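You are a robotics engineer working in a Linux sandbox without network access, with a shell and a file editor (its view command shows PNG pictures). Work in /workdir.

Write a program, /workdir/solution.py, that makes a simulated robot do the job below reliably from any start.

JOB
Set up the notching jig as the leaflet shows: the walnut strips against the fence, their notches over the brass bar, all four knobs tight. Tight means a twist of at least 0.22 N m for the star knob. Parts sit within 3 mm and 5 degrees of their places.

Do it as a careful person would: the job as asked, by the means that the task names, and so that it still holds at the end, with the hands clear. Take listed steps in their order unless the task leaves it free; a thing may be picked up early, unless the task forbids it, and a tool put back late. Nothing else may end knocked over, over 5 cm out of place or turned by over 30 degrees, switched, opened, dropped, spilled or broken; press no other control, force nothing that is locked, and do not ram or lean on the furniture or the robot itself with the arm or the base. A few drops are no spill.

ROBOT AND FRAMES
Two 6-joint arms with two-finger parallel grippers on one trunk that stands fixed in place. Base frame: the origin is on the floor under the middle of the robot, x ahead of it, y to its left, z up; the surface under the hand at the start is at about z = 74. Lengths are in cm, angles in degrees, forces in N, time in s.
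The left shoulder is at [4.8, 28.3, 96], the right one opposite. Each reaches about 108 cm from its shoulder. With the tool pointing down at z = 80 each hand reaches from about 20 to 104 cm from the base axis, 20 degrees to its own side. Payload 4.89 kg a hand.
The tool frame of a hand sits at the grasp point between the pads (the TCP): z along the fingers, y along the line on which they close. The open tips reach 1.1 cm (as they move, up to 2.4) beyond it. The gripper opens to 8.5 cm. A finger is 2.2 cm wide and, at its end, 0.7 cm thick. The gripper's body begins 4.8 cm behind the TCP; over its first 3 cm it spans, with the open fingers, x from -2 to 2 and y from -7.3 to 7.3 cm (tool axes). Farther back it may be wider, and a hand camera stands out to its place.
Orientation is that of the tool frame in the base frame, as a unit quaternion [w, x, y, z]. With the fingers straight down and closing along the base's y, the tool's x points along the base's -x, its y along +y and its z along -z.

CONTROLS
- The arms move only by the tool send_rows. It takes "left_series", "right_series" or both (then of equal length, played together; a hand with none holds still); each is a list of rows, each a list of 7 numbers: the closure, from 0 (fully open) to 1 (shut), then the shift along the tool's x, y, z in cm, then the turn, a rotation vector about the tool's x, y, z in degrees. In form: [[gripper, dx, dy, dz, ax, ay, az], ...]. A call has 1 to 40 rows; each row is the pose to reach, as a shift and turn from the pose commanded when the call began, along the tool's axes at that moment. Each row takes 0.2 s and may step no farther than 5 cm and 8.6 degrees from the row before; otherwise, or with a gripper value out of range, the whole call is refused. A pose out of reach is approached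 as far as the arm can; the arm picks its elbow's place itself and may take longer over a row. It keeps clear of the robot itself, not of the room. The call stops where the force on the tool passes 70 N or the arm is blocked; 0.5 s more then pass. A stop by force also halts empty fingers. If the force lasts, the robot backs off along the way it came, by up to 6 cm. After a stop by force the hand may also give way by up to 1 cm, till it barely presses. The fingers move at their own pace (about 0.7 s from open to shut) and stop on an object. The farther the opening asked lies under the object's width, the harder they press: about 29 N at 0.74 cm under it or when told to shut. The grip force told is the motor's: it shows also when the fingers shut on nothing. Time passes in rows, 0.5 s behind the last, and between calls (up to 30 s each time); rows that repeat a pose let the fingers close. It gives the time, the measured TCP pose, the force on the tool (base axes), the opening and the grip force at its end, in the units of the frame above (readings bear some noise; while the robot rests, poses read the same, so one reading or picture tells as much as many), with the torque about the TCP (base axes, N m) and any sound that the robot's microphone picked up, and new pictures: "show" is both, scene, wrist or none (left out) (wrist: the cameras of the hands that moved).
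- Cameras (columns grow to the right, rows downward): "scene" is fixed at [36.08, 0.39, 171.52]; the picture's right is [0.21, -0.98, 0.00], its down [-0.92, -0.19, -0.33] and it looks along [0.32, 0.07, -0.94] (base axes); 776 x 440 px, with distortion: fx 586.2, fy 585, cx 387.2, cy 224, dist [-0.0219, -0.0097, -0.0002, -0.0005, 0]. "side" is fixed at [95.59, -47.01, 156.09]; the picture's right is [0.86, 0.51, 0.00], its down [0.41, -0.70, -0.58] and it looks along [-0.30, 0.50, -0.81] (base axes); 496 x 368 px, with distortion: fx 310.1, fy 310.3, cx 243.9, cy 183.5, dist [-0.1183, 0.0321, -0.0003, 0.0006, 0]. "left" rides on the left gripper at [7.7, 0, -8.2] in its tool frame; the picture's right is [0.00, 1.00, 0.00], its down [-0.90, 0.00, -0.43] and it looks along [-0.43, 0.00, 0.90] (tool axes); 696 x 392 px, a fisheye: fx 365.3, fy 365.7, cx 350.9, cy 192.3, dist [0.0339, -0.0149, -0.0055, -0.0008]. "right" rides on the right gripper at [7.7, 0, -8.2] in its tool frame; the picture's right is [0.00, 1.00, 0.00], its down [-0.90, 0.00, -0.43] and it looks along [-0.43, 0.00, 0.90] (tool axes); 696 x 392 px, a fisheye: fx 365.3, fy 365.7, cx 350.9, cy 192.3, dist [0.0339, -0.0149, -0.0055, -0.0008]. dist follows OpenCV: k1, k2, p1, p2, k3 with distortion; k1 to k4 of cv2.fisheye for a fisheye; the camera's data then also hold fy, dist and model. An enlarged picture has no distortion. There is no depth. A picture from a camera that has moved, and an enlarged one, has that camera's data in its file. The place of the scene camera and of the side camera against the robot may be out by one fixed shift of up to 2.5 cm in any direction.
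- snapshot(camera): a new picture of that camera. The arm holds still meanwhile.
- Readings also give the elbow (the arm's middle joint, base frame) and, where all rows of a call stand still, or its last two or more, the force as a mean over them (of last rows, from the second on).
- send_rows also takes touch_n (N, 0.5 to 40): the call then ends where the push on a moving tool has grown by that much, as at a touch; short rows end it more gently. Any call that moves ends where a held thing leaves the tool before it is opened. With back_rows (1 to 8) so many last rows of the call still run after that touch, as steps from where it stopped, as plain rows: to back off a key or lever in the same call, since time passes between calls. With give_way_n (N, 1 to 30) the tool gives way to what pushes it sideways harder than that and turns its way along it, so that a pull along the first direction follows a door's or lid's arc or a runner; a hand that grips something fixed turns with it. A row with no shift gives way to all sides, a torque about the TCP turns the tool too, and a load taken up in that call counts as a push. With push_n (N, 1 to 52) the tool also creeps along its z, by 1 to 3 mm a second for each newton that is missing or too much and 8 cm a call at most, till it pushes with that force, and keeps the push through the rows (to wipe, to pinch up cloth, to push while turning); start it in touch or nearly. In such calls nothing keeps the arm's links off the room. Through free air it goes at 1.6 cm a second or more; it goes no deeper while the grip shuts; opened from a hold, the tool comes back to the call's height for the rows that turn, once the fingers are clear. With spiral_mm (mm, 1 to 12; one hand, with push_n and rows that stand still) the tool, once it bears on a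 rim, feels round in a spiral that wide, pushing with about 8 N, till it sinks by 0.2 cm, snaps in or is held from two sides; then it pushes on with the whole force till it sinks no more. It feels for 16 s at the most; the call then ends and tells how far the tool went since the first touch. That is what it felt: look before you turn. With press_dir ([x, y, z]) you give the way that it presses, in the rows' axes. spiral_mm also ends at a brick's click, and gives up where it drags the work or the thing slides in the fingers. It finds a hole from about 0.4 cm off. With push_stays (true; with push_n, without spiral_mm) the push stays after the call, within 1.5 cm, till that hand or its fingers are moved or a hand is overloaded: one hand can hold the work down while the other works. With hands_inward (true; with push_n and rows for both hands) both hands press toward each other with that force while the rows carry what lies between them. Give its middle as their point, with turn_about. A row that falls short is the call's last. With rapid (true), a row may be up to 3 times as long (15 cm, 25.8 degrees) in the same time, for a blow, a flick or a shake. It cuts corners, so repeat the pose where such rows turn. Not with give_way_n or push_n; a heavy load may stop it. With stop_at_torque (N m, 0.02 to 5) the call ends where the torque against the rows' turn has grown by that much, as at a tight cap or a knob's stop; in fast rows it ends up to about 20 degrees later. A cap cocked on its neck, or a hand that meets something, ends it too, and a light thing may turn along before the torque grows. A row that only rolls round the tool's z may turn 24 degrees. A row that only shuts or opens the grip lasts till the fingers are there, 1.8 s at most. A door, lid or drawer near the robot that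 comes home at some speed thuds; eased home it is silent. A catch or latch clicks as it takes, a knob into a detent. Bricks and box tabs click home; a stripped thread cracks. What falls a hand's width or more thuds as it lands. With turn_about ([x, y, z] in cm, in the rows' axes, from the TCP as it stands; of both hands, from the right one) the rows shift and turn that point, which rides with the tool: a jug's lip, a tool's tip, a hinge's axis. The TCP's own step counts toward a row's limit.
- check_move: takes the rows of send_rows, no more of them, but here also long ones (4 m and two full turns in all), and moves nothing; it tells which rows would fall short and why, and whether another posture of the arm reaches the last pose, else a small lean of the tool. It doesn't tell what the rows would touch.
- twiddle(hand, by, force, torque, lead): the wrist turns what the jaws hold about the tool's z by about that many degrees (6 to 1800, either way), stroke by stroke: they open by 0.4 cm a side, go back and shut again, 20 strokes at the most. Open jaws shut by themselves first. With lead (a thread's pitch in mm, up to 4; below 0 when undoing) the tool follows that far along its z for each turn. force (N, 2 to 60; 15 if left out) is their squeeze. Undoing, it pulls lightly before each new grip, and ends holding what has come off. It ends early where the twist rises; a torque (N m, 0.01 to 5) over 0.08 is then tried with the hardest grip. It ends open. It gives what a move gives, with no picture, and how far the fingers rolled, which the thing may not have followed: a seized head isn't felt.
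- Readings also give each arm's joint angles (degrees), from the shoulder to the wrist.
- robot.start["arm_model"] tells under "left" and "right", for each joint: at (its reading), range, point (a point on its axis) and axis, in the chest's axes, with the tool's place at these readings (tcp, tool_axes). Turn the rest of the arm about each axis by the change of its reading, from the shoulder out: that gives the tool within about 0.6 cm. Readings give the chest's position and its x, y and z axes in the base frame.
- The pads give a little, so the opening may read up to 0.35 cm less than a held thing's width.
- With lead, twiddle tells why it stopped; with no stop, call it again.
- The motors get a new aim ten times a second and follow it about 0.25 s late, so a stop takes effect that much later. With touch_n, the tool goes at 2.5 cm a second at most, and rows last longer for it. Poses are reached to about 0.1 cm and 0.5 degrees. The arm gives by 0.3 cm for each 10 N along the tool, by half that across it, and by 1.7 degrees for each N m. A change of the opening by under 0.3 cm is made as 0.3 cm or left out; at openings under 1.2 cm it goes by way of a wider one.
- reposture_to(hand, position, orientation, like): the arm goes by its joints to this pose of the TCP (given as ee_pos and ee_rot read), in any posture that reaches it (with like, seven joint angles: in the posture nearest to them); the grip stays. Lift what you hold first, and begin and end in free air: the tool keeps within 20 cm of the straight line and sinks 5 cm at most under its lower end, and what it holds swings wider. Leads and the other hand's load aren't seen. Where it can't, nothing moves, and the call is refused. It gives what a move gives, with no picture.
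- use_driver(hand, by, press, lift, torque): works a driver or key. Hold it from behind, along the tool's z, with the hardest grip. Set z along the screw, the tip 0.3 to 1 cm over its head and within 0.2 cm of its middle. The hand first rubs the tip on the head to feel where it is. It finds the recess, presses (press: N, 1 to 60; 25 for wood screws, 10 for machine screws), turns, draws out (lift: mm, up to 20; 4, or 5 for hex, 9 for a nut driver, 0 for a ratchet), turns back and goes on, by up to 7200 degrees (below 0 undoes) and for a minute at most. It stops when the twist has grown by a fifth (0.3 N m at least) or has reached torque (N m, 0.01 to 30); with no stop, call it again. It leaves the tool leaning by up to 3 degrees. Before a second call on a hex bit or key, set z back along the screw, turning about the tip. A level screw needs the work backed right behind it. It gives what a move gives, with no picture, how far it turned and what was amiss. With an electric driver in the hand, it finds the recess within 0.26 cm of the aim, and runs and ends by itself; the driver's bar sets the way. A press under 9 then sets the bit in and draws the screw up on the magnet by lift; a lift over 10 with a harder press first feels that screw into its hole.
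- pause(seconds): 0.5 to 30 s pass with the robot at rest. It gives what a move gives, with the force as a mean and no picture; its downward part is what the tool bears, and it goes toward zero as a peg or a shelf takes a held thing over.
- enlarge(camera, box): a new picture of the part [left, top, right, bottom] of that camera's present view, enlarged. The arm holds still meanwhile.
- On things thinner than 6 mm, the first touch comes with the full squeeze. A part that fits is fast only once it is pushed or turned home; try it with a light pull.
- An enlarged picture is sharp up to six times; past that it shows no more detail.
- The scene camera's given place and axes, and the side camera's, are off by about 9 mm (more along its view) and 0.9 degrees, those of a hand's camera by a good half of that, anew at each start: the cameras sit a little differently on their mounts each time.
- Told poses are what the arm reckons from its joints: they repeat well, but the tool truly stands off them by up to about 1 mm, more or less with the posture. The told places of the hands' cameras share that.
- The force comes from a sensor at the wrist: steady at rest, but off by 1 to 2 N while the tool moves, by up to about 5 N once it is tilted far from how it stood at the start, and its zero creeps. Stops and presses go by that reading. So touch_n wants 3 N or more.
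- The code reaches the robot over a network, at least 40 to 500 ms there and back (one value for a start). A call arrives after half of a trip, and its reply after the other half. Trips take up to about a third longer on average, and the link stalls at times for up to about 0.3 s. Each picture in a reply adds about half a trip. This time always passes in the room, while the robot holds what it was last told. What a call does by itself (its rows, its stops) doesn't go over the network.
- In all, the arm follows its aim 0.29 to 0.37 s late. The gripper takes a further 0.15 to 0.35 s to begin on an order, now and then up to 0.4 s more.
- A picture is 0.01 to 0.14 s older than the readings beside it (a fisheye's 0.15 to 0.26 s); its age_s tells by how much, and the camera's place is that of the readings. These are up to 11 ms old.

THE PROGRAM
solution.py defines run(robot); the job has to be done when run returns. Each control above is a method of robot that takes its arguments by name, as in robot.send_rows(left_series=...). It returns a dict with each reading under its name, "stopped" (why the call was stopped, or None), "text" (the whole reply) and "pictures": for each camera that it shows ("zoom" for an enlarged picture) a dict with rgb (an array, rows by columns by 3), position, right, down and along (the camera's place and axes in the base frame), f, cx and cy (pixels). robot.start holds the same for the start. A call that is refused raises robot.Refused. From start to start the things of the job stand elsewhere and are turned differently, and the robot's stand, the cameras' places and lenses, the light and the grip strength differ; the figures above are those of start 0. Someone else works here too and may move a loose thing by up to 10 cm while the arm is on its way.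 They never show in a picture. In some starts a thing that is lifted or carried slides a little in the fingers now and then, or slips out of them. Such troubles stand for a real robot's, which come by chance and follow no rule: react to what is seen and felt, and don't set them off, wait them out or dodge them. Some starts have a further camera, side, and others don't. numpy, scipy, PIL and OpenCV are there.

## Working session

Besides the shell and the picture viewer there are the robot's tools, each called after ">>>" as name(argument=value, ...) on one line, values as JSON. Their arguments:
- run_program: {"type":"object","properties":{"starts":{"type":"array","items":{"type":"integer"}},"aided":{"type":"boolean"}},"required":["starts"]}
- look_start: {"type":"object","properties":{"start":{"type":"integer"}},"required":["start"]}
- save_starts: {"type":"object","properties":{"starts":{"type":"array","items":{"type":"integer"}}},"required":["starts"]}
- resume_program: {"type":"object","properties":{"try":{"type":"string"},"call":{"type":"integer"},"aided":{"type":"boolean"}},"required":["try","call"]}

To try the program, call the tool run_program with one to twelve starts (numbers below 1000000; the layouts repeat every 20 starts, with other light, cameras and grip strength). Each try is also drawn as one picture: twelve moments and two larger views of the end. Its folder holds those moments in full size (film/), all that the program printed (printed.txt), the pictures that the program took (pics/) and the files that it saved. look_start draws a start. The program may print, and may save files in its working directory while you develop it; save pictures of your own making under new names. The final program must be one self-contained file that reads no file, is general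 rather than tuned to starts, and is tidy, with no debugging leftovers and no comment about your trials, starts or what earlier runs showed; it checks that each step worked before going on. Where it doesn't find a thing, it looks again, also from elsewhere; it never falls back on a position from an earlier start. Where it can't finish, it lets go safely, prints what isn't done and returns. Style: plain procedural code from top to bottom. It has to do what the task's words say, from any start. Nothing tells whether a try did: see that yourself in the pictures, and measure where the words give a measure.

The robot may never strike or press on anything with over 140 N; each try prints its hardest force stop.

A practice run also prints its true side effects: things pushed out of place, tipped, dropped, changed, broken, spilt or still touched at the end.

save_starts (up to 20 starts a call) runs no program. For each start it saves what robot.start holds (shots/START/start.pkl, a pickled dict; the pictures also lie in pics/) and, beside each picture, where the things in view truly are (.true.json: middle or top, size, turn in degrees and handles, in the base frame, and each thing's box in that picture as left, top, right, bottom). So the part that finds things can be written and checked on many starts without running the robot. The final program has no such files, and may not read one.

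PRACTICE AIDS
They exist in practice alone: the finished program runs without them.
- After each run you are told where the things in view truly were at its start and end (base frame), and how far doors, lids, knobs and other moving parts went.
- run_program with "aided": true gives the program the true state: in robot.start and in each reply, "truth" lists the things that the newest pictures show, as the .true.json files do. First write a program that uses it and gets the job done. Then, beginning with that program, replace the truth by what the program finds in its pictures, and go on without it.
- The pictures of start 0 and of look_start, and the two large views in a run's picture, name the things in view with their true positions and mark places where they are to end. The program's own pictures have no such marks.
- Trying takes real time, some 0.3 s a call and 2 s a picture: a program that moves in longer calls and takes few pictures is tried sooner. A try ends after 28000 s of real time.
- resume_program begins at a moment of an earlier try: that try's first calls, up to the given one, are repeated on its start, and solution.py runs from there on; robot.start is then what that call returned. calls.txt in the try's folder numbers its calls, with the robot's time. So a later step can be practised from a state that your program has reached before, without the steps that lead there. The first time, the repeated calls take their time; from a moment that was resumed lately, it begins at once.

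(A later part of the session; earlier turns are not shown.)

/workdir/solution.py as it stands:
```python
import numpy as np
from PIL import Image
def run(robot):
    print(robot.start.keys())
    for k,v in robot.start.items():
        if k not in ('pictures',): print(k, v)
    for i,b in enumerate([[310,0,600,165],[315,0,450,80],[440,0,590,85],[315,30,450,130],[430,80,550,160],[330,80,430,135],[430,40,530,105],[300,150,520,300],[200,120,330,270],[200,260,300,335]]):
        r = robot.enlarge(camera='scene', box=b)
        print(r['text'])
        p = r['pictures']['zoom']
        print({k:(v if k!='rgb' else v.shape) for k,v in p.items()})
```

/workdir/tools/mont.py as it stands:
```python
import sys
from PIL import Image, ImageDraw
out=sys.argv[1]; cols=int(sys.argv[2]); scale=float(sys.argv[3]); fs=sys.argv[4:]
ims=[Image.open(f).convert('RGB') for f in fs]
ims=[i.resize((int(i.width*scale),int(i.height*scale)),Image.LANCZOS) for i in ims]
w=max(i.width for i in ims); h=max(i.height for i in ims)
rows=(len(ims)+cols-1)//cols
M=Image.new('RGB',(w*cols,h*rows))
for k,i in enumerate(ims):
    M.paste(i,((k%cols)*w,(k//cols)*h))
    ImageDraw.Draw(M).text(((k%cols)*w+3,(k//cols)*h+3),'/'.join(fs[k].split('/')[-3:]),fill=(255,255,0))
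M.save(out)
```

View /tmp/m.png

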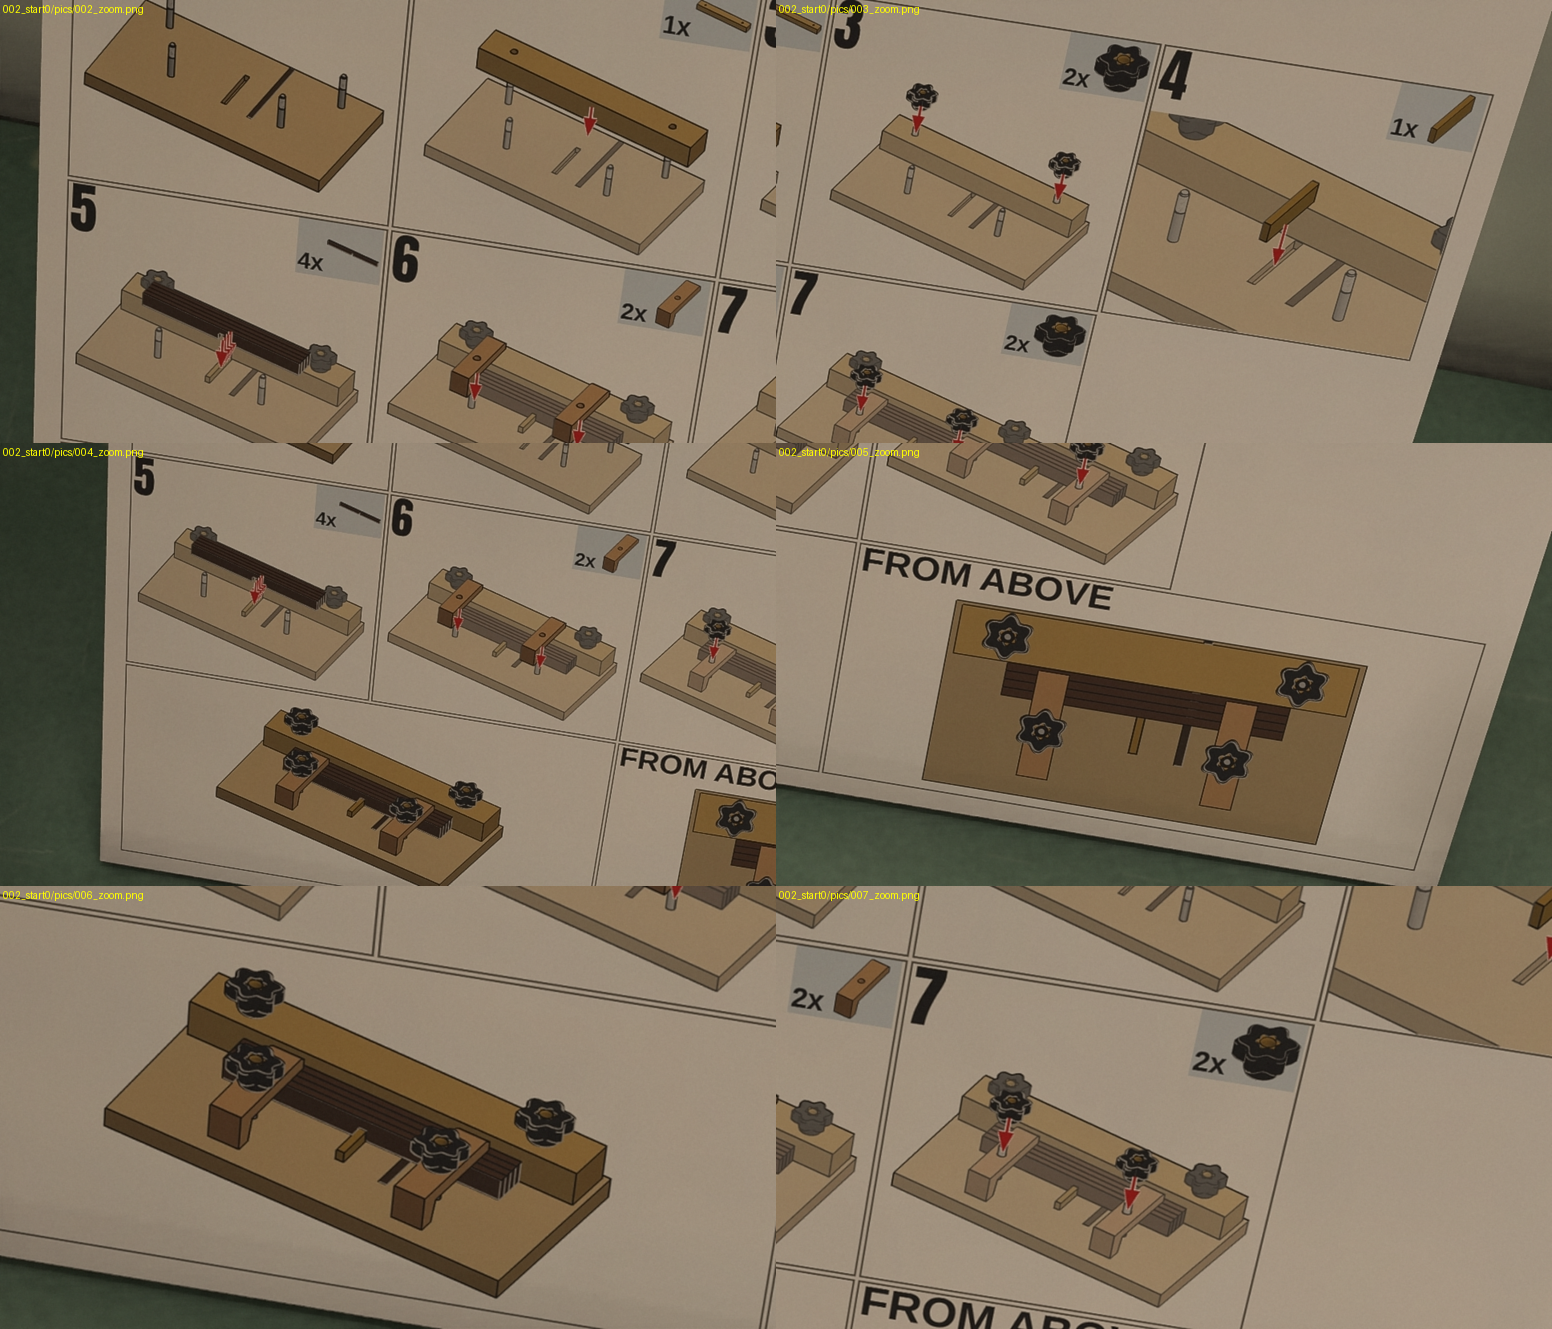

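View /tmp/m2.png

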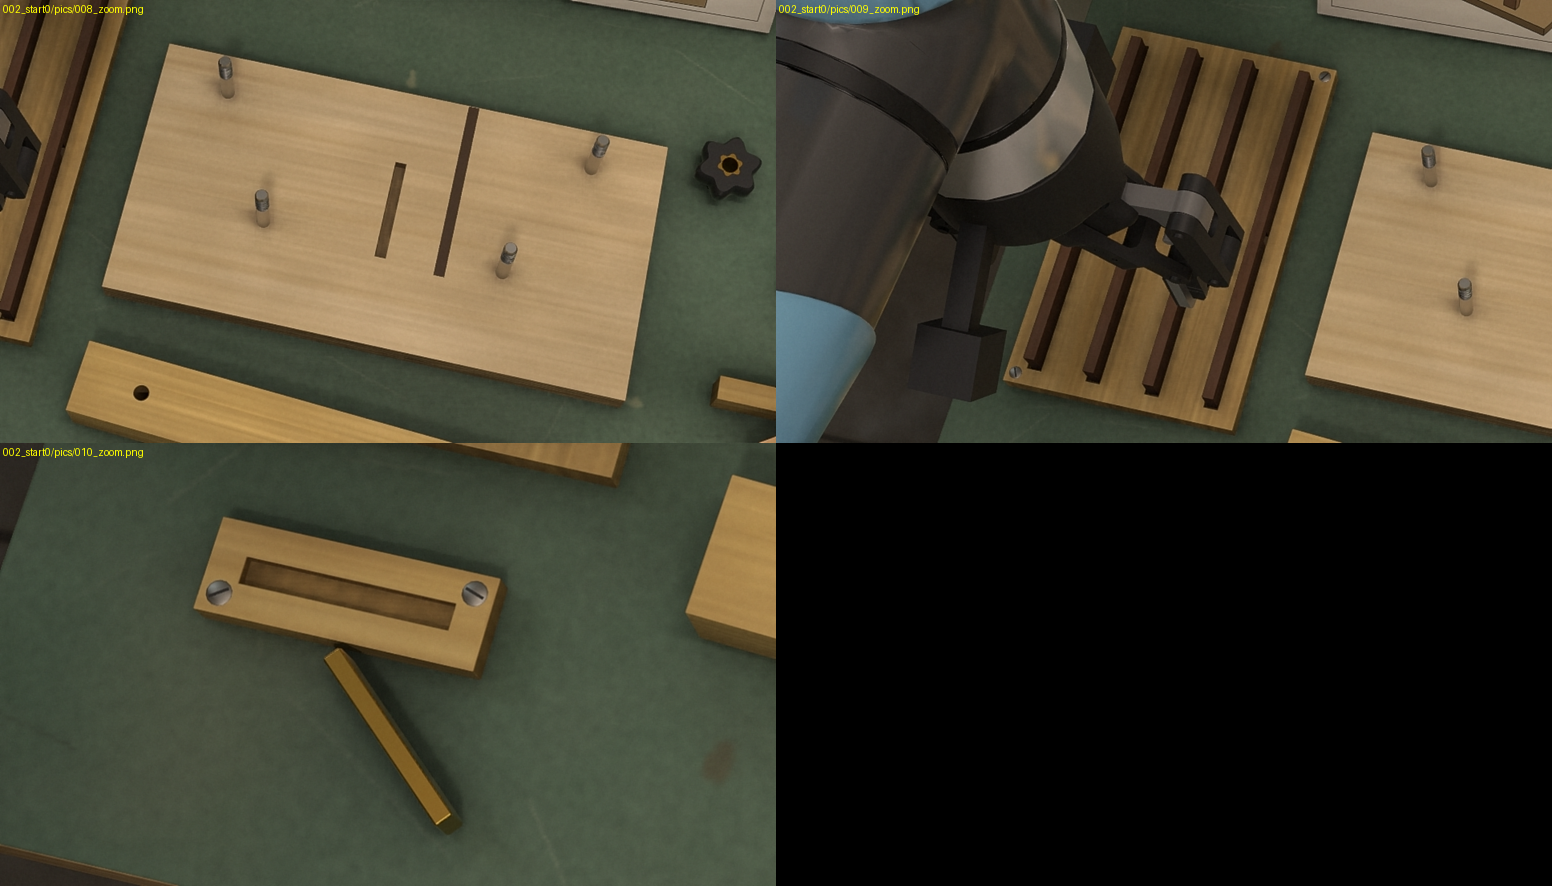

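View /tmp/m3.png

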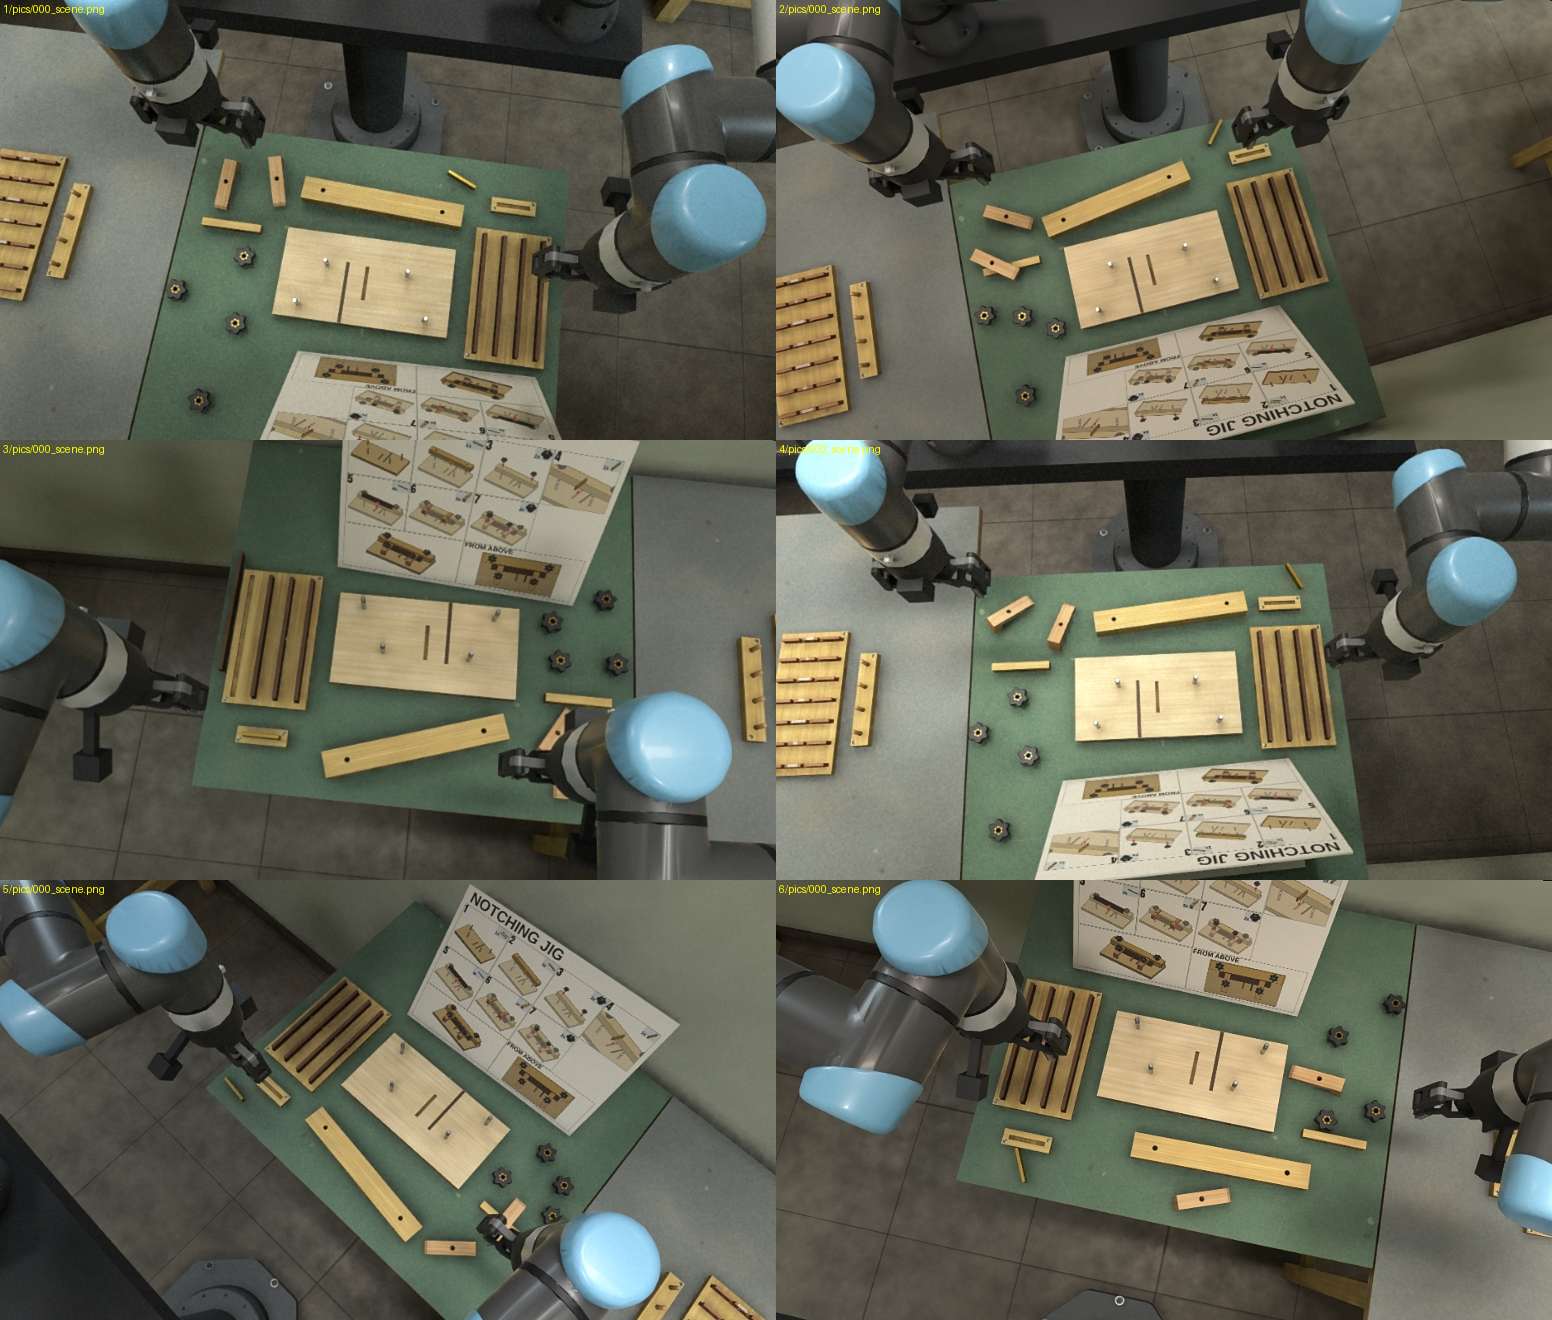

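```bash
cd /workdir; cat > tools/tab.py <<'EOF'
import pickle,sys,json,glob
for s in sys.argv[1:]:
    st=pickle.load(open(f'shots/{s}/start.pkl','rb'))
    print('==',s,st['left_ee_pos'],st['right_ee_pos'],st['chest position'],st['chest axes'][0],list(st['pictures']), {k:(v['rgb'].shape[:2],round(v['f'])) for k,v in st['pictures'].items()}, st['pictures']['scene']['position'])
    seen={}
    for f in glob.glob(f'shots/{s}/pics/*.true.json'):
        for t in json.load(open(f))['things']:
            seen[(t['name'],tuple(t['centre']))]=t
    for k in sorted(seen):
        t=seen[k]; print('  ',t['name'][:9],t['centre'],t['size'],t['yaw'],t['tilt'] or '',{k:v for k,v in t.items() if k not in('name','centre','size','yaw','tilt','foot_top_z','box')} or '')
EOF
python3 tools/tab.py 1 2 3 4 5 6 7 8 9;  python3 tools/mont.py /tmp/m3.png 2 1 shots/[7-9]/pics/000_scene.png
```

```text
== 1 [66.16, 36.16, 105.94] [54.6, -12.6, 108.88] [0.0, -0.02, 95.99] [1.0, -0.0002, 0.0] ['scene', 'right', 'left', 'side'] {'scene': ((440, 776), 549), 'right': ((392, 696), 365), 'left': ((392, 696), 365), 'side': ((368, 496), 366)} [ 81.23  12.91 174.43]
   brass ind [43.5, 23.1, 74.8] [0.6, 6.0, 1.7] 155.0  
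   hold-down [48.7, -11.5, 74.8] [2.4, 9.4, 3.2] -76.0 14 
   hold-down [50.6, -20.9, 74.8] [2.4, 9.4, 3.2] -95.0 14 
   leaflet [88.2, 19.0, 87.3] [42.0, 19.3, 26.5] -88.0  
   notching  [65.5, 7.8, 77.3] [31.0, 16.0, 6.6] -90.0  
   pine fenc [50.5, 8.8, 75.6] [30.0, 4.2, 3.2] -93.0  
   star knob [64.0, -14.6, 75.2] [3.5, 4.0, 2.4] -99.0  
   star knob [71.6, -25.5, 75.2] [3.5, 4.0, 2.4] -60.0  
   star knob [76.0, -13.7, 75.2] [3.5, 4.0, 2.4] -15.0  
   star knob [89.7, -17.1, 75.2] [3.5, 4.0, 2.4] 173.0  
   walnut st [64.5, 28.4, 75.7] [21.6, 0.7, 2.0] 0.0  
   walnut st [64.5, 32.0, 75.7] [21.6, 0.7, 2.0] 0.0  
   walnut st [64.5, 35.6, 75.7] [21.6, 0.7, 2.0] 0.0  
   walnut st [64.5, 39.2, 75.7] [21.6, 0.7, 2.0] 0.0  
== 2 [55.17, 9.84, 105.26] [50.67, -37.12, 103.71] [0.0, 0.0, 96.0] [1.0, 0.0, 0.0] ['scene', 'right', 'left', 'side'] {'scene': ((440, 776), 493), 'right': ((392, 696), 365), 'left': ((392, 696), 365), 'side': ((368, 496), 447)} [ 78.27 -13.49 172.96]
   brass ind [41.3, 7.6, 74.8] [0.6, 6.0, 1.7] -130.0  
   corner pe [56.7, -68.0, 76.2] [0.8, 0.8, 3.5] -90.0  
   corner pe [61.2, -68.0, 76.2] [0.8, 0.8, 3.5] -90.0  
   corner pe [65.7, -68.0, 76.2] [0.8, 0.8, 3.5] -90.0  
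   hold-down [48.8, -37.2, 74.8] [2.4, 9.4, 3.2] -28.0 14 
   hold-down [57.6, -41.0, 75.6] [2.4, 9.4, 3.2] -38.0  
   notching  [65.5, -12.2, 77.3] [31.0, 16.0, 6.6] -90.0  
   pine fenc [50.6, -15.4, 75.6] [30.0, 4.2, 3.2] -81.0  
   star knob [66.6, -44.8, 75.2] [3.5, 4.0, 2.4] 99.0  
   star knob [68.5, -37.9, 75.2] [3.5, 4.0, 2.4] -96.0  
   star knob [72.3, -32.2, 75.2] [3.5, 4.0, 2.4] 83.0  
   star knob [82.8, -40.1, 75.2] [3.5, 4.0, 2.4] 144.0  
   walnut st [64.5, 8.4, 75.7] [21.6, 0.7, 2.0] 0.0  
   walnut st [64.5, 12.0, 75.7] [21.6, 0.7, 2.0] 0.0  
   walnut st [64.5, 15.6, 75.7] [21.6, 0.7, 2.0] 0.0  
   walnut st [64.5, 19.2, 75.7] [21.6, 0.7, 2.0] 0.0  
== 3 [56.67, 18.87, 107.42] [53.4, -27.11, 102.87] [0.0, -0.0, 96.0] [1.0, -0.0002, 0.0] ['scene', 'right', 'left', 'side'] {'scene': ((440, 776), 586), 'right': ((392, 696), 365), 'left': ((392, 696), 365), 'side': ((368, 496), 363)} [ 47.1   -8.02 172.31]
   brass ind [57.5, 13.3, 75.5] [0.6, 6.0, 1.7] 0.0  
   hold-down [53.5, -39.5, 74.8] [2.4, 9.4, 3.2] 1.0 14 
   hold-down [62.7, -34.8, 74.8] [2.4, 9.4, 3.2] -123.0 14 
   notching  [75.5, -12.2, 77.3] [31.0, 16.0, 6.6] -90.0  
   pine fenc [58.3, -11.9, 75.6] [30.0, 4.2, 3.2] -73.0  
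   star knob [74.9, -34.9, 75.2] [3.5, 4.0, 2.4] -78.0  
   star knob [75.2, -44.7, 75.2] [3.5, 4.0, 2.4] -93.0  
   star knob [81.7, -33.4, 75.2] [3.5, 4.0, 2.4] -101.0  
   star knob [86.7, -42.6, 75.2] [3.5, 4.0, 2.4] 10.0  
   walnut st [74.5, 8.4, 75.7] [21.6, 0.7, 2.0] 0.0  
   walnut st [74.5, 12.0, 75.7] [21.6, 0.7, 2.0] 0.0  
   walnut st [74.5, 15.6, 75.7] [21.6, 0.7, 2.0] 0.0  
   walnut st [78.7, 21.8, 75.0] [21.6, 0.7, 2.0] 0.0  
== 4 [66.92, 28.74, 99.13] [54.15, -32.38, 101.68] [-0.01, 0.01, 95.99] [1.0, 0.0, 0.0] ['scene', 'right', 'left', 'side'] {'scene': ((440, 776), 527), 'right': ((392, 696), 365), 'left': ((392, 696), 365), 'side': ((368, 496), 447)} [ 87.12  -3.81 175.58]
   brass ind [41.7, 27.0, 74.8] [0.6, 6.0, 1.7] -65.0  
   corner pe [56.7, -58.0, 76.2] [0.8, 0.8, 3.5] -90.0  
   corner pe [61.2, -58.0, 76.2] [0.8, 0.8, 3.5] -90.0  
   corner pe [65.7, -58.0, 76.2] [0.8, 0.8, 3.5] -90.0  
   hold-down [47.3, -30.6, 74.8] [2.4, 9.4, 3.2] 38.0 14 
   hold-down [50.5, -20.4, 74.8] [2.4, 9.4, 3.2] 72.0 14 
   notching  [65.5, -2.2, 77.3] [31.0, 16.0, 6.6] -90.0  
   pine fenc [49.1, 1.2, 75.6] [30.0, 4.2, 3.2] -84.0  
   star knob [64.7, -28.5, 75.2] [3.5, 4.0, 2.4] -15.0  
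   star knob [71.2, -35.6, 75.2] [3.5, 4.0, 2.4] -27.0  
   star knob [75.8, -26.2, 75.2] [3.5, 4.0, 2.4] -73.0  
   star knob [88.7, -31.3, 75.2] [3.5, 4.0, 2.4] -87.0  
   walnut st [64.5, 18.4, 75.7] [21.6, 0.7, 2.0] 0.0  
   walnut st [64.5, 22.0, 75.7] [21.6, 0.7, 2.0] 0.0  
   walnut st [64.5, 25.6, 75.7] [21.6, 0.7, 2.0] 0.0  
   walnut st [64.5, 29.2, 75.7] [21.6, 0.7, 2.0] 0.0  
== 5 [54.38, 13.77, 103.69] [60.12, -34.58, 100.37] [0.01, -0.0, 96.02] [1.0, -0.0002, 0.0] ['scene', 'right', 'left', 'side'] {'scene': ((440, 776), 496), 'right': ((392, 696), 365), 'left': ((392, 696), 365), 'side': ((368, 496), 384)} [ 46.67 -21.62 171.28]
   brass ind [52.3, 23.6, 74.8] [0.6, 6.0, 1.7] -6.0  
   corner pe [66.7, -63.0, 76.2] [0.8, 0.8, 3.5] -90.0  
   corner pe [71.2, -63.0, 76.2] [0.8, 0.8, 3.5] -90.0  
   corner pe [75.7, -63.0, 76.2] [0.8, 0.8, 3.5] -90.0  
   hold-down [58.4, -28.8, 74.8] [2.4, 9.4, 3.2] 40.0 14 
   hold-down [68.9, -32.9, 75.6] [2.4, 9.4, 3.2] -90.0  
   notching  [75.5, -7.2, 77.3] [31.0, 16.0, 6.6] -90.0  
   pine fenc [57.4, -7.2, 75.6] [30.0, 4.2, 3.2] 83.0  
   star knob [75.0, -27.5, 75.2] [3.5, 4.0, 2.4] -106.0  
   star knob [75.5, -39.0, 75.2] [3.5, 4.0, 2.4] 144.0  
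   star knob [81.7, -37.1, 75.2] [3.5, 4.0, 2.4] -88.0  
   star knob [84.6, -30.9, 75.2] [3.5, 4.0, 2.4] 113.0  
   walnut st [74.5, 13.4, 75.7] [21.6, 0.7, 2.0] 0.0  
   walnut st [74.5, 17.0, 75.7] [21.6, 0.7, 2.0] 0.0  
   walnut st [74.5, 20.6, 75.7] [21.6, 0.7, 2.0] 0.0  
   walnut st [74.5, 24.2, 75.7] [21.6, 0.7, 2.0] 0.0  
== 6 [60.79, 15.16, 105.31] [64.6, -42.09, 99.28] [-0.0, 0.0, 96.0] [1.0, 0.0, 0.0] ['scene', 'right', 'left', 'side'] {'scene': ((440, 776), 578), 'right': ((392, 696), 365), 'left': ((392, 696), 365), 'side': ((368, 496), 447)} [ 42.42  -7.66 175.19]
   brass ind [48.2, 18.3, 74.8] [0.6, 6.0, 1.7] -63.0  
   corner pe [61.7, -63.0, 76.2] [0.8, 0.8, 3.5] -90.0  
   corner pe [66.2, -63.0, 76.2] [0.8, 0.8, 3.5] -90.0  
   corner pe [70.7, -63.0, 76.2] [0.8, 0.8, 3.5] -90.0  
   hold-down [48.9, -12.9, 74.8] [2.4, 9.4, 3.2] -160.0 14 
   hold-down [73.4, -28.8, 74.8] [2.4, 9.4, 3.2] -9.0 14 
   notching  [70.5, -7.2, 77.3] [31.0, 16.0, 6.6] -90.0  
   pine fenc [55.7, -14.7, 75.6] [30.0, 4.2, 3.2] 91.0  
   star knob [66.4, -31.3, 75.2] [3.5, 4.0, 2.4] 64.0  
   star knob [69.8, -39.4, 75.2] [3.5, 4.0, 2.4] -83.0  
   star knob [82.0, -31.2, 75.2] [3.5, 4.0, 2.4] 89.0  
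   star knob [90.3, -40.5, 75.2] [3.5, 4.0, 2.4] -177.0  
   walnut st [69.5, 13.4, 75.7] [21.6, 0.7, 2.0] 0.0  
   walnut st [69.5, 17.0, 75.7] [21.6, 0.7, 2.0] 0.0  
   walnut st [69.5, 20.6, 75.7] [21.6, 0.7, 2.0] 0.0  
   walnut st [69.5, 24.2, 75.7] [21.6, 0.7, 2.0] 0.0  
== 7 [53.23, 17.66, 101.51] [49.98, -25.32, 106.42] [-0.02, 0.0, 95.98] [1.0, -0.0002, 0.0] ['scene', 'right', 'left', 'side'] {'scene': ((440, 776), 586), 'right': ((392, 696), 365), 'left': ((392, 696), 365), 'side': ((368, 496), 336)} [ 35.93  -4.94 170.09]
   brass ind [47.5, 23.3, 75.5] [0.6, 6.0, 1.7] 0.0  
   corner pe [56.7, -58.0, 76.2] [0.8, 0.8, 3.5] -90.0  
   hold-down [46.0, -35.3, 74.8] [2.4, 9.4, 3.2] -2.0 14 
   hold-down [52.8, -24.2, 74.8] [2.4, 9.4, 3.2] -114.0 14 
   leaflet [88.6, 3.4, 87.3] [42.0, 19.3, 26.5] -86.0  
   notching  [65.5, -2.2, 77.3] [31.0, 16.0, 6.6] -90.0  
   pine fenc [48.2, -1.6, 75.6] [30.0, 4.2, 3.2] -81.0  
   star knob [63.2, -31.6, 75.2] [3.5, 4.0, 2.4] -115.0  
   star knob [65.1, -22.4, 75.2] [3.5, 4.0, 2.4] 156.0  
   star knob [70.0, -29.9, 75.2] [3.5, 4.0, 2.4] -135.0  
   star knob [80.1, -32.7, 75.2] [3.5, 4.0, 2.4] 119.0  
   walnut st [64.5, 18.4, 75.7] [21.6, 0.7, 2.0] 0.0  
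   walnut st [64.5, 22.0, 75.7] [21.6, 0.7, 2.0] 0.0  
   walnut st [64.5, 25.6, 75.7] [21.6, 0.7, 2.0] 0.0  
   walnut st [64.5, 29.2, 75.7] [21.6, 0.7, 2.0] 0.0  
== 8 [54.69, 12.49, 102.08] [55.05, -33.95, 102.18] [0.01, -0.01, 96.0] [1.0, 0.0, 0.0] ['scene', 'right', 'left', 'side'] {'scene': ((440, 776), 586), 'right': ((392, 696), 365), 'left': ((392, 696), 365), 'side': ((368, 496), 392)} [ 45.34  -5.06 173.23]
   brass ind [53.5, 15.7, 74.8] [0.6, 6.0, 1.7] -42.0  
   corner pe [66.7, -63.0, 76.2] [0.8, 0.8, 3.5] -90.0  
   corner pe [71.2, -63.0, 76.2] [0.8, 0.8, 3.5] -90.0  
   corner pe [75.7, -63.0, 76.2] [0.8, 0.8, 3.5] -90.0  
   hold-down [54.7, -31.0, 74.8] [2.4, 9.4, 3.2] 90.0 14 
   hold-down [67.9, -38.5, 75.6] [2.4, 9.4, 3.2] 91.0  
   notching  [75.5, -7.2, 77.3] [31.0, 16.0, 6.6] -90.0  
   pine fenc [58.8, -12.3, 75.6] [30.0, 4.2, 3.2] -87.0  
   star knob [76.8, -37.0, 75.2] [3.5, 4.0, 2.4] -172.0  
   star knob [78.2, -29.7, 75.2] [3.5, 4.0, 2.4] -111.0  
   star knob [91.4, -30.1, 75.2] [3.5, 4.0, 2.4] 18.0  
   star knob [96.0, -40.1, 75.2] [3.5, 4.0, 2.4] 67.0  
   walnut st [74.5, 13.4, 75.7] [21.6, 0.7, 2.0] 0.0  
   walnut st [74.5, 17.0, 75.7] [21.6, 0.7, 2.0] 0.0  
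   walnut st [74.5, 20.6, 75.7] [21.6, 0.7, 2.0] 0.0  
   walnut st [74.5, 24.2, 75.7] [21.6, 0.7, 2.0] 0.0  
== 9 [52.96, 18.33, 103.6] [62.99, -30.47, 102.16] [0.01, -0.0, 96.01] [1.0, -0.0002, 0.0] ['scene', 'right', 'left', 'side'] {'scene': ((440, 776), 586), 'right': ((392, 696), 365), 'left': ((392, 696), 365), 'side': ((368, 496), 357)} [ 35.81  -3.62 170.99]
   brass ind [43.3, 21.6, 74.8] [0.6, 6.0, 1.7] 58.0  
   corner pe [56.7, -58.0, 76.2] [0.8, 0.8, 3.5] -90.0  
   corner pe [61.2, -58.0, 76.2] [0.8, 0.8, 3.5] -90.0  
   corner pe [65.7, -58.0, 76.2] [0.8, 0.8, 3.5] -90.0  
   hold-down [58.5, -22.2, 75.6] [2.4, 9.4, 3.2] 85.0  
   hold-down [72.6, -33.0, 74.8] [2.4, 9.4, 3.2] 11.0 14 
   notching  [65.5, -2.2, 77.3] [31.0, 16.0, 6.6] -90.0  
   pine fenc [47.6, -2.2, 75.6] [30.0, 4.2, 3.2] 91.0  
   star knob [66.2, -33.4, 75.2] [3.5, 4.0, 2.4] -88.0  
   star knob [67.7, -23.5, 75.2] [3.5, 4.0, 2.4] 20.0  
   star knob [73.5, -24.7, 75.2] [3.5, 4.0, 2.4] -90.0  
   star knob [81.1, -29.0, 75.2] [3.5, 4.0, 2.4] 126.0  
   walnut st [64.5, 18.4, 75.7] [21.6, 0.7, 2.0] 0.0  
   walnut st [64.5, 22.0, 75.7] [21.6, 0.7, 2.0] 0.0  
   walnut st [64.5, 25.6, 75.7] [21.6, 0.7, 2.0] 0.0  
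   walnut st [64.5, 31.5, 75.0] [21.6, 0.7, 2.0] -1.0  
```

View /tmp/m3.png

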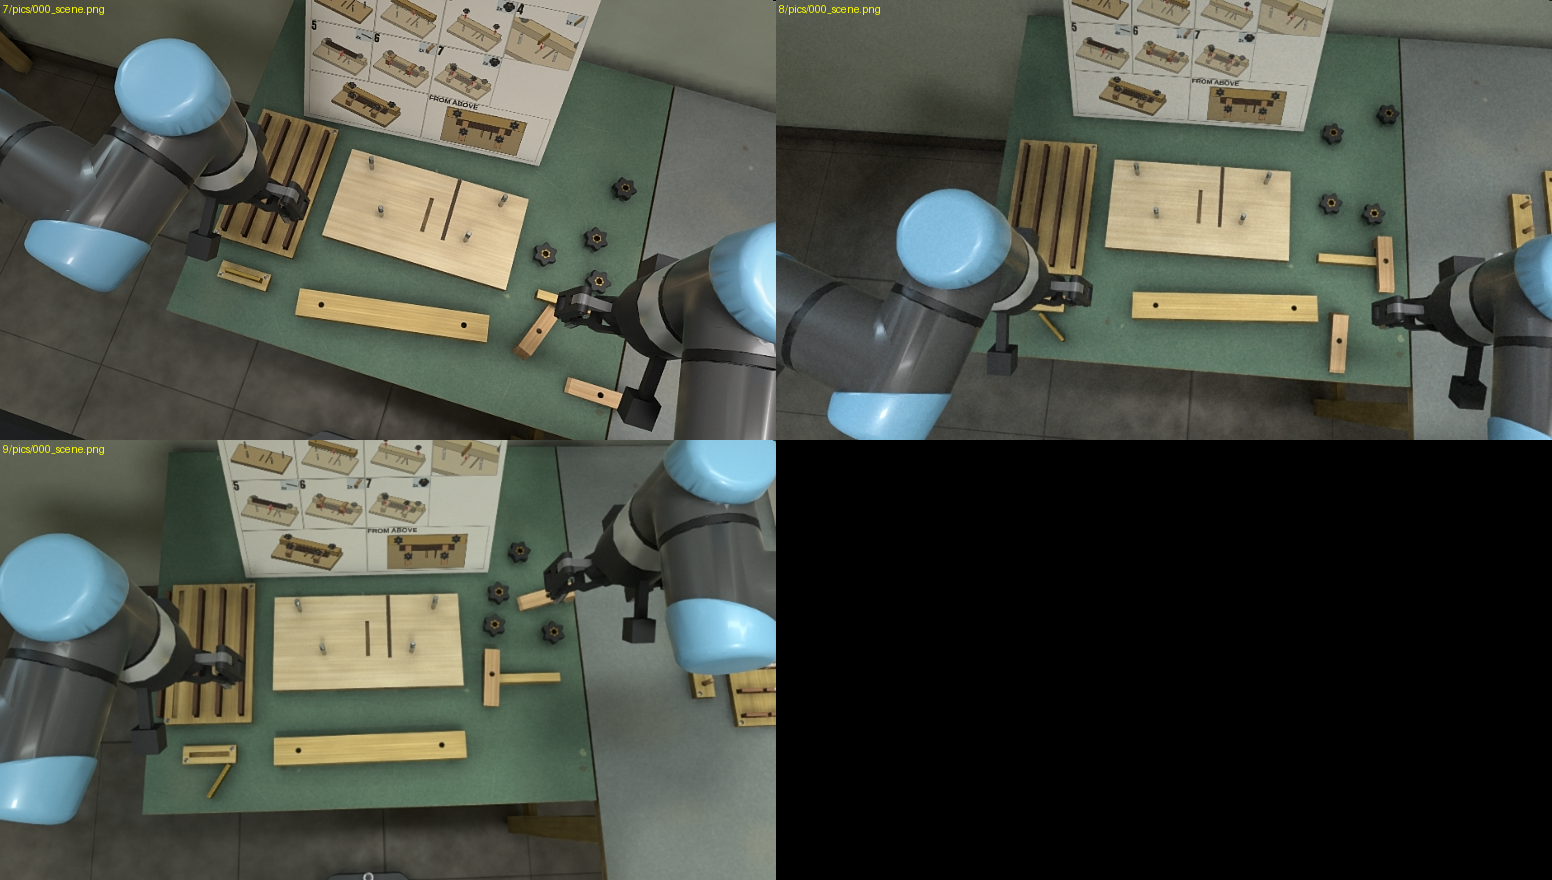

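```bash
cd /workdir; cat > lib0.py <<'EOF'
import time, pickle
import numpy as np, cv2
from scipy.spatial.transform import Rotation as Rot
S={}
DOWN=np.diag([-1.,1.,-1.])
def Rz(a): return Rot.from_euler('z',a,degrees=True).as_matrix()
def Rv(v): return Rot.from_rotvec(v,degrees=True).as_matrix()
def down(yaw,pitch=0): return Rz(yaw)@DOWN@Rv([0,pitch,0])
def note(r):
    S['r']=r; return r
def pose(h):
    r=S['r']; q=r[h+'_ee_rot']
    return np.array(r[h+'_ee_pos'],float),Rot.from_quat([q[1],q[2],q[3],q[0]]).as_matrix()
def begin(robot):
    S['robot']=robot; S['r']=robot.start; S['g']={'left':0.,'right':0.}; S['log']=[]
def move(h,p=None,R=None,g=None,step=4.0,turn=8.0,hold=0,**kw):
    p0,R0=pose(h)
    p=p0 if p is None else np.array(p,float); R=R0 if R is None else R
    if g is not None: S['g'][h]=g
    d=R0.T@(p-p0); w=Rot.from_matrix(R0.T@R).as_rotvec(degrees=True)
    n=max(1,int(np.ceil(max(np.linalg.norm(d)/step,np.linalg.norm(w)/turn))))
    n=min(n,40-hold)
    rows=[[S['g'][h],*map(float,d*k/n),*map(float,w*k/n)] for k in list(range(1,n+1))+[n]*hold]
    t=time.time()
    r=note(S['robot'].send_rows(**{h+'_series':rows},**kw))
    p1,R1=pose(h)
    print('move',h,np.round(p,2),'err',np.round(p1-p,2),np.round(Rot.from_matrix(R1@R.T).as_rotvec(degrees=True),2),'F',r[h+'_contact_force'],'gap',r[h+'_finger_gap'],r['stopped'],'clk',r['clock'],'dt %.1f'%(time.time()-t))
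    return r
def snap(c,tag=''):
    t=time.time(); r=S['robot'].snapshot(camera=c); S['log'].append((tag,c,r['pictures'][c],pose(c) if c in S['g'] else None)); S['last']=r; print('snap',tag,'%.1f'%(time.time()-t)); return r['pictures'][c]
def zoom(c,box,tag=''):
    t=time.time(); r=S['robot'].enlarge(camera=c,box=[int(b) for b in box]); S['log'].append((tag,c,r['pictures']['zoom'],pose(c) if c in S['g'] else None)); print('zoom',tag,r['text'],'%.1f'%(time.time()-t)); return r['pictures']['zoom']
def dump(): pickle.dump(S['log'],open('log.pkl','wb'))
def truth(name,r=None): return [t for t in (r or S['robot'].start)['truth'] if t['name']==name]
EOF
cat lib0.py > solution.py; cat >> solution.py <<'EOF'
def run(robot):
    begin(robot)
    r=move('right',[70,-22,88],down(0)); print(r['text']); print(r.keys())
    snap('right'); zoom('right',[230,130,470,265])
    move('right',[60,-24,86],down(0,-30)); snap('right'); zoom('right',[230,100,470,235])
    move('right',[50,-12,84],down(0,-35)); snap('right'); zoom('right',[230,50,470,185])
    move('right',[60,-30,105],down(0))
    move('left',[69.5,27,100],down(-90))
    move('left',[69.5,22,86],down(90,-30)); snap('left'); zoom('left',[150,50,550,275]); zoom('left',[270,100,430,190])
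    move('left',[69.5,22,95],down(0))
    move('left',[70,3,92],down(0)); snap('left'); zoom('left',[150,80,550,305]);
    move('left',[70,3,86],down(0,-35)); snap('left'); zoom('left',[150,50,550,275]);
    move('left',[55,3,92],down(0)); snap('left'); zoom('left',[150,80,550,305]);
    move('left',[60,25,100],down(0))
    dump()
EOF
```

```text
(no output)
```

>>> run_program(starts=[0], aided=true)

```text
start 0: the program ran to its end; ended at 20 s after 26 calls; force stops 0; side effects: none; picture: runs/003_start0/film.png
truly, at the start (base frame, cm): notching board middle [69.5, 2.9, 77.3], turned -90.0 degrees; pine fence middle [54.9, 3.2, 75.6], turned -93.0 degrees; brass index bar middle [48.7, 25.8, 74.8], turned 139.0 degrees; walnut strip middle [69.5, 34.2, 75.7], turned 0.0 degrees; walnut strip middle [69.5, 30.6, 75.7], turned 0.0 degrees; walnut strip middle [69.5, 27.0, 75.7], turned 0.0 degrees; walnut strip middle [69.5, 23.4, 75.7], turned 0.0 degrees; hold-down arm middle [61.8, -24.4, 75.6], turned -147.0 degrees; hold-down arm middle [47.9, -10.2, 74.8], turned 14.0 degrees; star knob middle [83.5, -22.6, 75.2], turned -47.0 degrees; star knob middle [71.6, -22.5, 75.2], turned -89.0 degrees; star knob middle [77.0, -16.4, 75.2], turned 82.0 degrees; star knob middle [85.7, -30.7, 75.2], turned 58.0 degrees
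truly, at the end (base frame, cm): notching board middle [69.5, 2.9, 77.3], turned -90.0 degrees; pine fence middle [54.9, 3.2, 75.6], turned -93.0 degrees; brass index bar middle [48.7, 25.8, 74.8], turned 139.0 degrees; walnut strip middle [69.5, 34.2, 75.7], turned 0.0 degrees; walnut strip middle [69.5, 30.6, 75.7], turned 0.0 degrees; walnut strip middle [69.5, 27.0, 75.7], turned 0.0 degrees; walnut strip middle [69.5, 23.4, 75.7], turned 0.0 degrees; hold-down arm middle [61.8, -24.4, 75.6], turned -147.0 degrees; hold-down arm middle [47.9, -10.2, 74.8], turned 14.0 degrees; star knob middle [83.5, -22.6, 75.2], turned -47.0 degrees; star knob middle [71.6, -22.5, 75.2], turned -89.0 degrees; star knob middle [77.0, -16.4, 75.2], turned 82.0 degrees; star knob middle [85.7, -30.7, 75.2], turned 58.0 degrees; leaflet middle [96.0, 3.6, 87.3], turned -88.0 degrees; corner peg middle [61.7, -53.0, 76.2], turned -90.0 degrees; corner peg middle [66.2, -53.0, 76.2], turned -90.0 degrees
e: [-0.03, 0.0, 0.0]
right_finger_gap: 8.51
right_finger_force: 0.1
right_joint angles: [5.8, 31.3, 0.0, 89.6, 120.9, 90.0, 5.8]
right_elbow: [27.9, -39.1, 132.29]
right joints allow a turn about the tool's z of: [170.0, -180.0]
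chest position: [0.01, 0.01, 96.0]
chest axes: [[1.0, 0.0, 0.0001], [0.0, 1.0, -0.0001], [-0.0001, 0.0001, 1.0]]
dict_keys(['stopped', 'text', 'clock', 'left_ee_pos', 'left_ee_rot', 'left_contact_force', 'left_torque', 'left_finger_gap', 'left_finger_force', 'left_joint angles', 'left_elbow', 'right_ee_pos', 'right_ee_rot', 'right_contact_force', 'right_torque', 'right_finger_gap', 'right_finger_force', 'right_joint angles', 'right_elbow', "right joints allow a turn about the tool's z of", 'chest position', 'chest axes', 'truth', 'pictures'])
snap  0.7
zoom  2.77 times; it has an f, cx and cy of its own 0.6
move right [ 60. -24.  86.] err [-0.01  0.   -0.05] [ 0.11 -0.27  0.03] F [0.9, -0.5, 1.0] gap 8.51 None clk 3.6 dt 0.7
snap  0.6
zoom  2.75 times; it has an f, cx and cy of its own 0.6
move right [ 50. -12.  84.] err [0.03 0.02 0.01] [-0.04  0.09 -0.25] F [0.3, -1.3, 0.9] gap 8.51 None clk 5.3 dt 0.7
snap  0.7
zoom  2.67 times; it has an f, cx and cy of its own 0.5
move right [ 60. -30. 105.] err [0.1  0.09 0.06] [-0.11  0.23  0.34] F [0.3, 0.0, -0.2] gap 8.51 None clk 8.0 dt 1.0
move left [ 69.5  27.  100. ] err [-0.01  0.   -0.04] [ 0.16  0.   -0.08] F [-0.6, 0.0, 0.2] gap 8.51 None clk 11.1 dt 1.3
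move left [69.5 22.  86. ] err [0.03 2.12 6.26] [  0.1  -21.11  78.44] F [-0.1, 0.6, 0.1] gap 8.51 None clk 14.3 dt 1.5
snap  0.9
zoom  1.49 times; it has an f, cx and cy of its own 0.8
zoom  4.21 times; it has an f, cx and cy of its own 0.5
move left [69.5 22.  95. ] err [ 0.01  2.01 -2.73] [ 24.14 -24.49 170.03] F [0.0, 0.2, -0.8] gap 8.51 None clk 15.6 dt 0.5
move left [70.  3. 92.] err [-0.55 20.89  0.31] [ 23.91 -24.43 169.47] F [0.4, 0.4, -0.1] gap 8.51 None clk 16.5 dt 0.5
snap  0.7
zoom  1.53 times; it has an f, cx and cy of its own 0.6
move left [70.  3. 86.] err [-0.5  20.68  6.27] [-27.21 -20.36 164.33] F [0.0, 0.7, -0.3] gap 8.51 None clk 17.6 dt 0.5
snap  0.6
zoom  1.49 times; it has an f, cx and cy of its own 0.6
move left [55.  3. 92.] err [14.39 20.55  0.27] [ 24.04 -25.42 168.96] F [-0.2, 0.8, -0.7] gap 8.51 None clk 18.7 dt 0.5
snap  0.5
zoom  1.53 times; it has an f, cx and cy of its own 0.6
move left [ 60.  25. 100.] err [ 9.37 -1.54 -7.72] [ 24.13 -26.2  168.24] F [0.3, 0.0, -0.4] gap 8.51 None clk 19.9 dt 0.5
```

```bash
cd /workdir; D=$(ls -d runs/* | tail -1); cat $D/printed.txt; ls $D $D/pics | grep -v json | tr '\n' ' '
```

```text
move right [ 70. -22.  88.] err [-0.03 -0.03 -0.02] [0.   0.11 0.  ] F [0.0, 0.2, 0.5] gap 8.51 None clk 1.9 dt 0.8
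clock: 1.9
left_ee_pos: [57.44, 24.08, 102.16]
left_ee_rot: [0.001, 0.0, 1.0, 0.0]
left_contact_force: [-0.4, -0.1, 0.1]
left_torque: [0.01, -0.08, -0.01]
left_finger_gap: 8.51
left_finger_force: 0.0
left_joint angles: [4.9, 7.3, 0.0, 100.2, 107.6, 90.0, 4.9]
left_elbow: [11.3, 40.8, 138.21]
right_ee_pos: [69.97, -22.03, 87.98]
right_ee_rot: [-0.001, 0.0, 1.0, 0.0]
right_contact_force: [0.0, 0.2, 0.5]
right_torque: [-0.03, 0.0, 0.0]
right_finger_gap: 8.51
right_finger_force: 0.1
right_joint angles: [5.8, 31.3, 0.0, 89.6, 120.9, 90.0, 5.8]
right_elbow: [27.9, -39.1, 132.29]
right joints allow a turn about the tool's z of: [170.0, -180.0]
chest position: [0.01, 0.01, 96.0]
chest axes: [[1.0, 0.0, 0.0001], [0.0, 1.0, -0.0001], [-0.0001, 0.0001, 1.0]]
dict_keys(['stopped', 'text', 'clock', 'left_ee_pos', 'left_ee_rot', 'left_contact_force', 'left_torque', 'left_finger_gap', 'left_finger_force', 'left_joint angles', 'left_elbow', 'right_ee_pos', 'right_ee_rot', 'right_contact_force', 'right_torque', 'right_finger_gap', 'right_finger_force', 'right_joint angles', 'right_elbow', "right joints allow a turn about the tool's z of", 'chest position', 'chest axes', 'truth', 'pictures'])
snap  0.7
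zoom  2.77 times; it has an f, cx and cy of its own 0.6
move right [ 60. -24.  86.] err [-0.01  0.   -0.05] [ 0.11 -0.27  0.03] F [0.9, -0.5, 1.0] gap 8.51 None clk 3.6 dt 0.7
snap  0.6
zoom  2.75 times; it has an f, cx and cy of its own 0.6
move right [ 50. -12.  84.] err [0.03 0.02 0.01] [-0.04  0.09 -0.25] F [0.3, -1.3, 0.9] gap 8.51 None clk 5.3 dt 0.7
snap  0.7
zoom  2.67 times; it has an f, cx and cy of its own 0.5
move right [ 60. -30. 105.] err [0.1  0.09 0.06] [-0.11  0.23  0.34] F [0.3, 0.0, -0.2] gap 8.51 None clk 8.0 dt 1.0
move left [ 69.5  27.  100. ] err [-0.01  0.   -0.04] [ 0.16  0.   -0.08] F [-0.6, 0.0, 0.2] gap 8.51 None clk 11.1 dt 1.3
move left [69.5 22.  86. ] err [0.03 2.12 6.26] [  0.1  -21.11  78.44] F [-0.1, 0.6, 0.1] gap 8.51 None clk 14.3 dt 1.5
snap  0.9
zoom  1.49 times; it has an f, cx and cy of its own 0.8
zoom  4.21 times; it has an f, cx and cy of its own 0.5
move left [69.5 22.  95. ] err [ 0.01  2.01 -2.73] [ 24.14 -24.49 170.03] F [0.0, 0.2, -0.8] gap 8.51 None clk 15.6 dt 0.5
move left [70.  3. 92.] err [-0.55 20.89  0.31] [ 23.91 -24.43 169.47] F [0.4, 0.4, -0.1] gap 8.51 None clk 16.5 dt 0.5
snap  0.7
zoom  1.53 times; it has an f, cx and cy of its own 0.6
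move left [70.  3. 86.] err [-0.5  20.68  6.27] [-27.21 -20.36 164.33] F [0.0, 0.7, -0.3] gap 8.51 None clk 17.6 dt 0.5
snap  0.6
zoom  1.49 times; it has an f, cx and cy of its own 0.6
move left [55.  3. 92.] err [14.39 20.55  0.27] [ 24.04 -25.42 168.96] F [-0.2, 0.8, -0.7] gap 8.51 None clk 18.7 dt 0.5
snap  0.5
zoom  1.53 times; it has an f, cx and cy of its own 0.6
move left [ 60.  25. 100.] err [ 9.37 -1.54 -7.72] [ 24.13 -26.2  168.24] F [0.3, 0.0, -0.4] gap 8.51 None clk 19.9 dt 0.5
runs/003_start0: calls.txt film film.png log.pkl pics printed.txt solution.py  runs/003_start0/pics: 000_left.png 000_right.png 000_scene.png 000_side.png 002_right.png 003_zoom.png 005_right.png 006_zoom.png 009_right.png 010_zoom.png 015_left.png 016_zoom.png 017_zoom.png 021_left.png 022_zoom.png 024_left.png 025_zoom.png 027_left.png 028_zoom.png 
```

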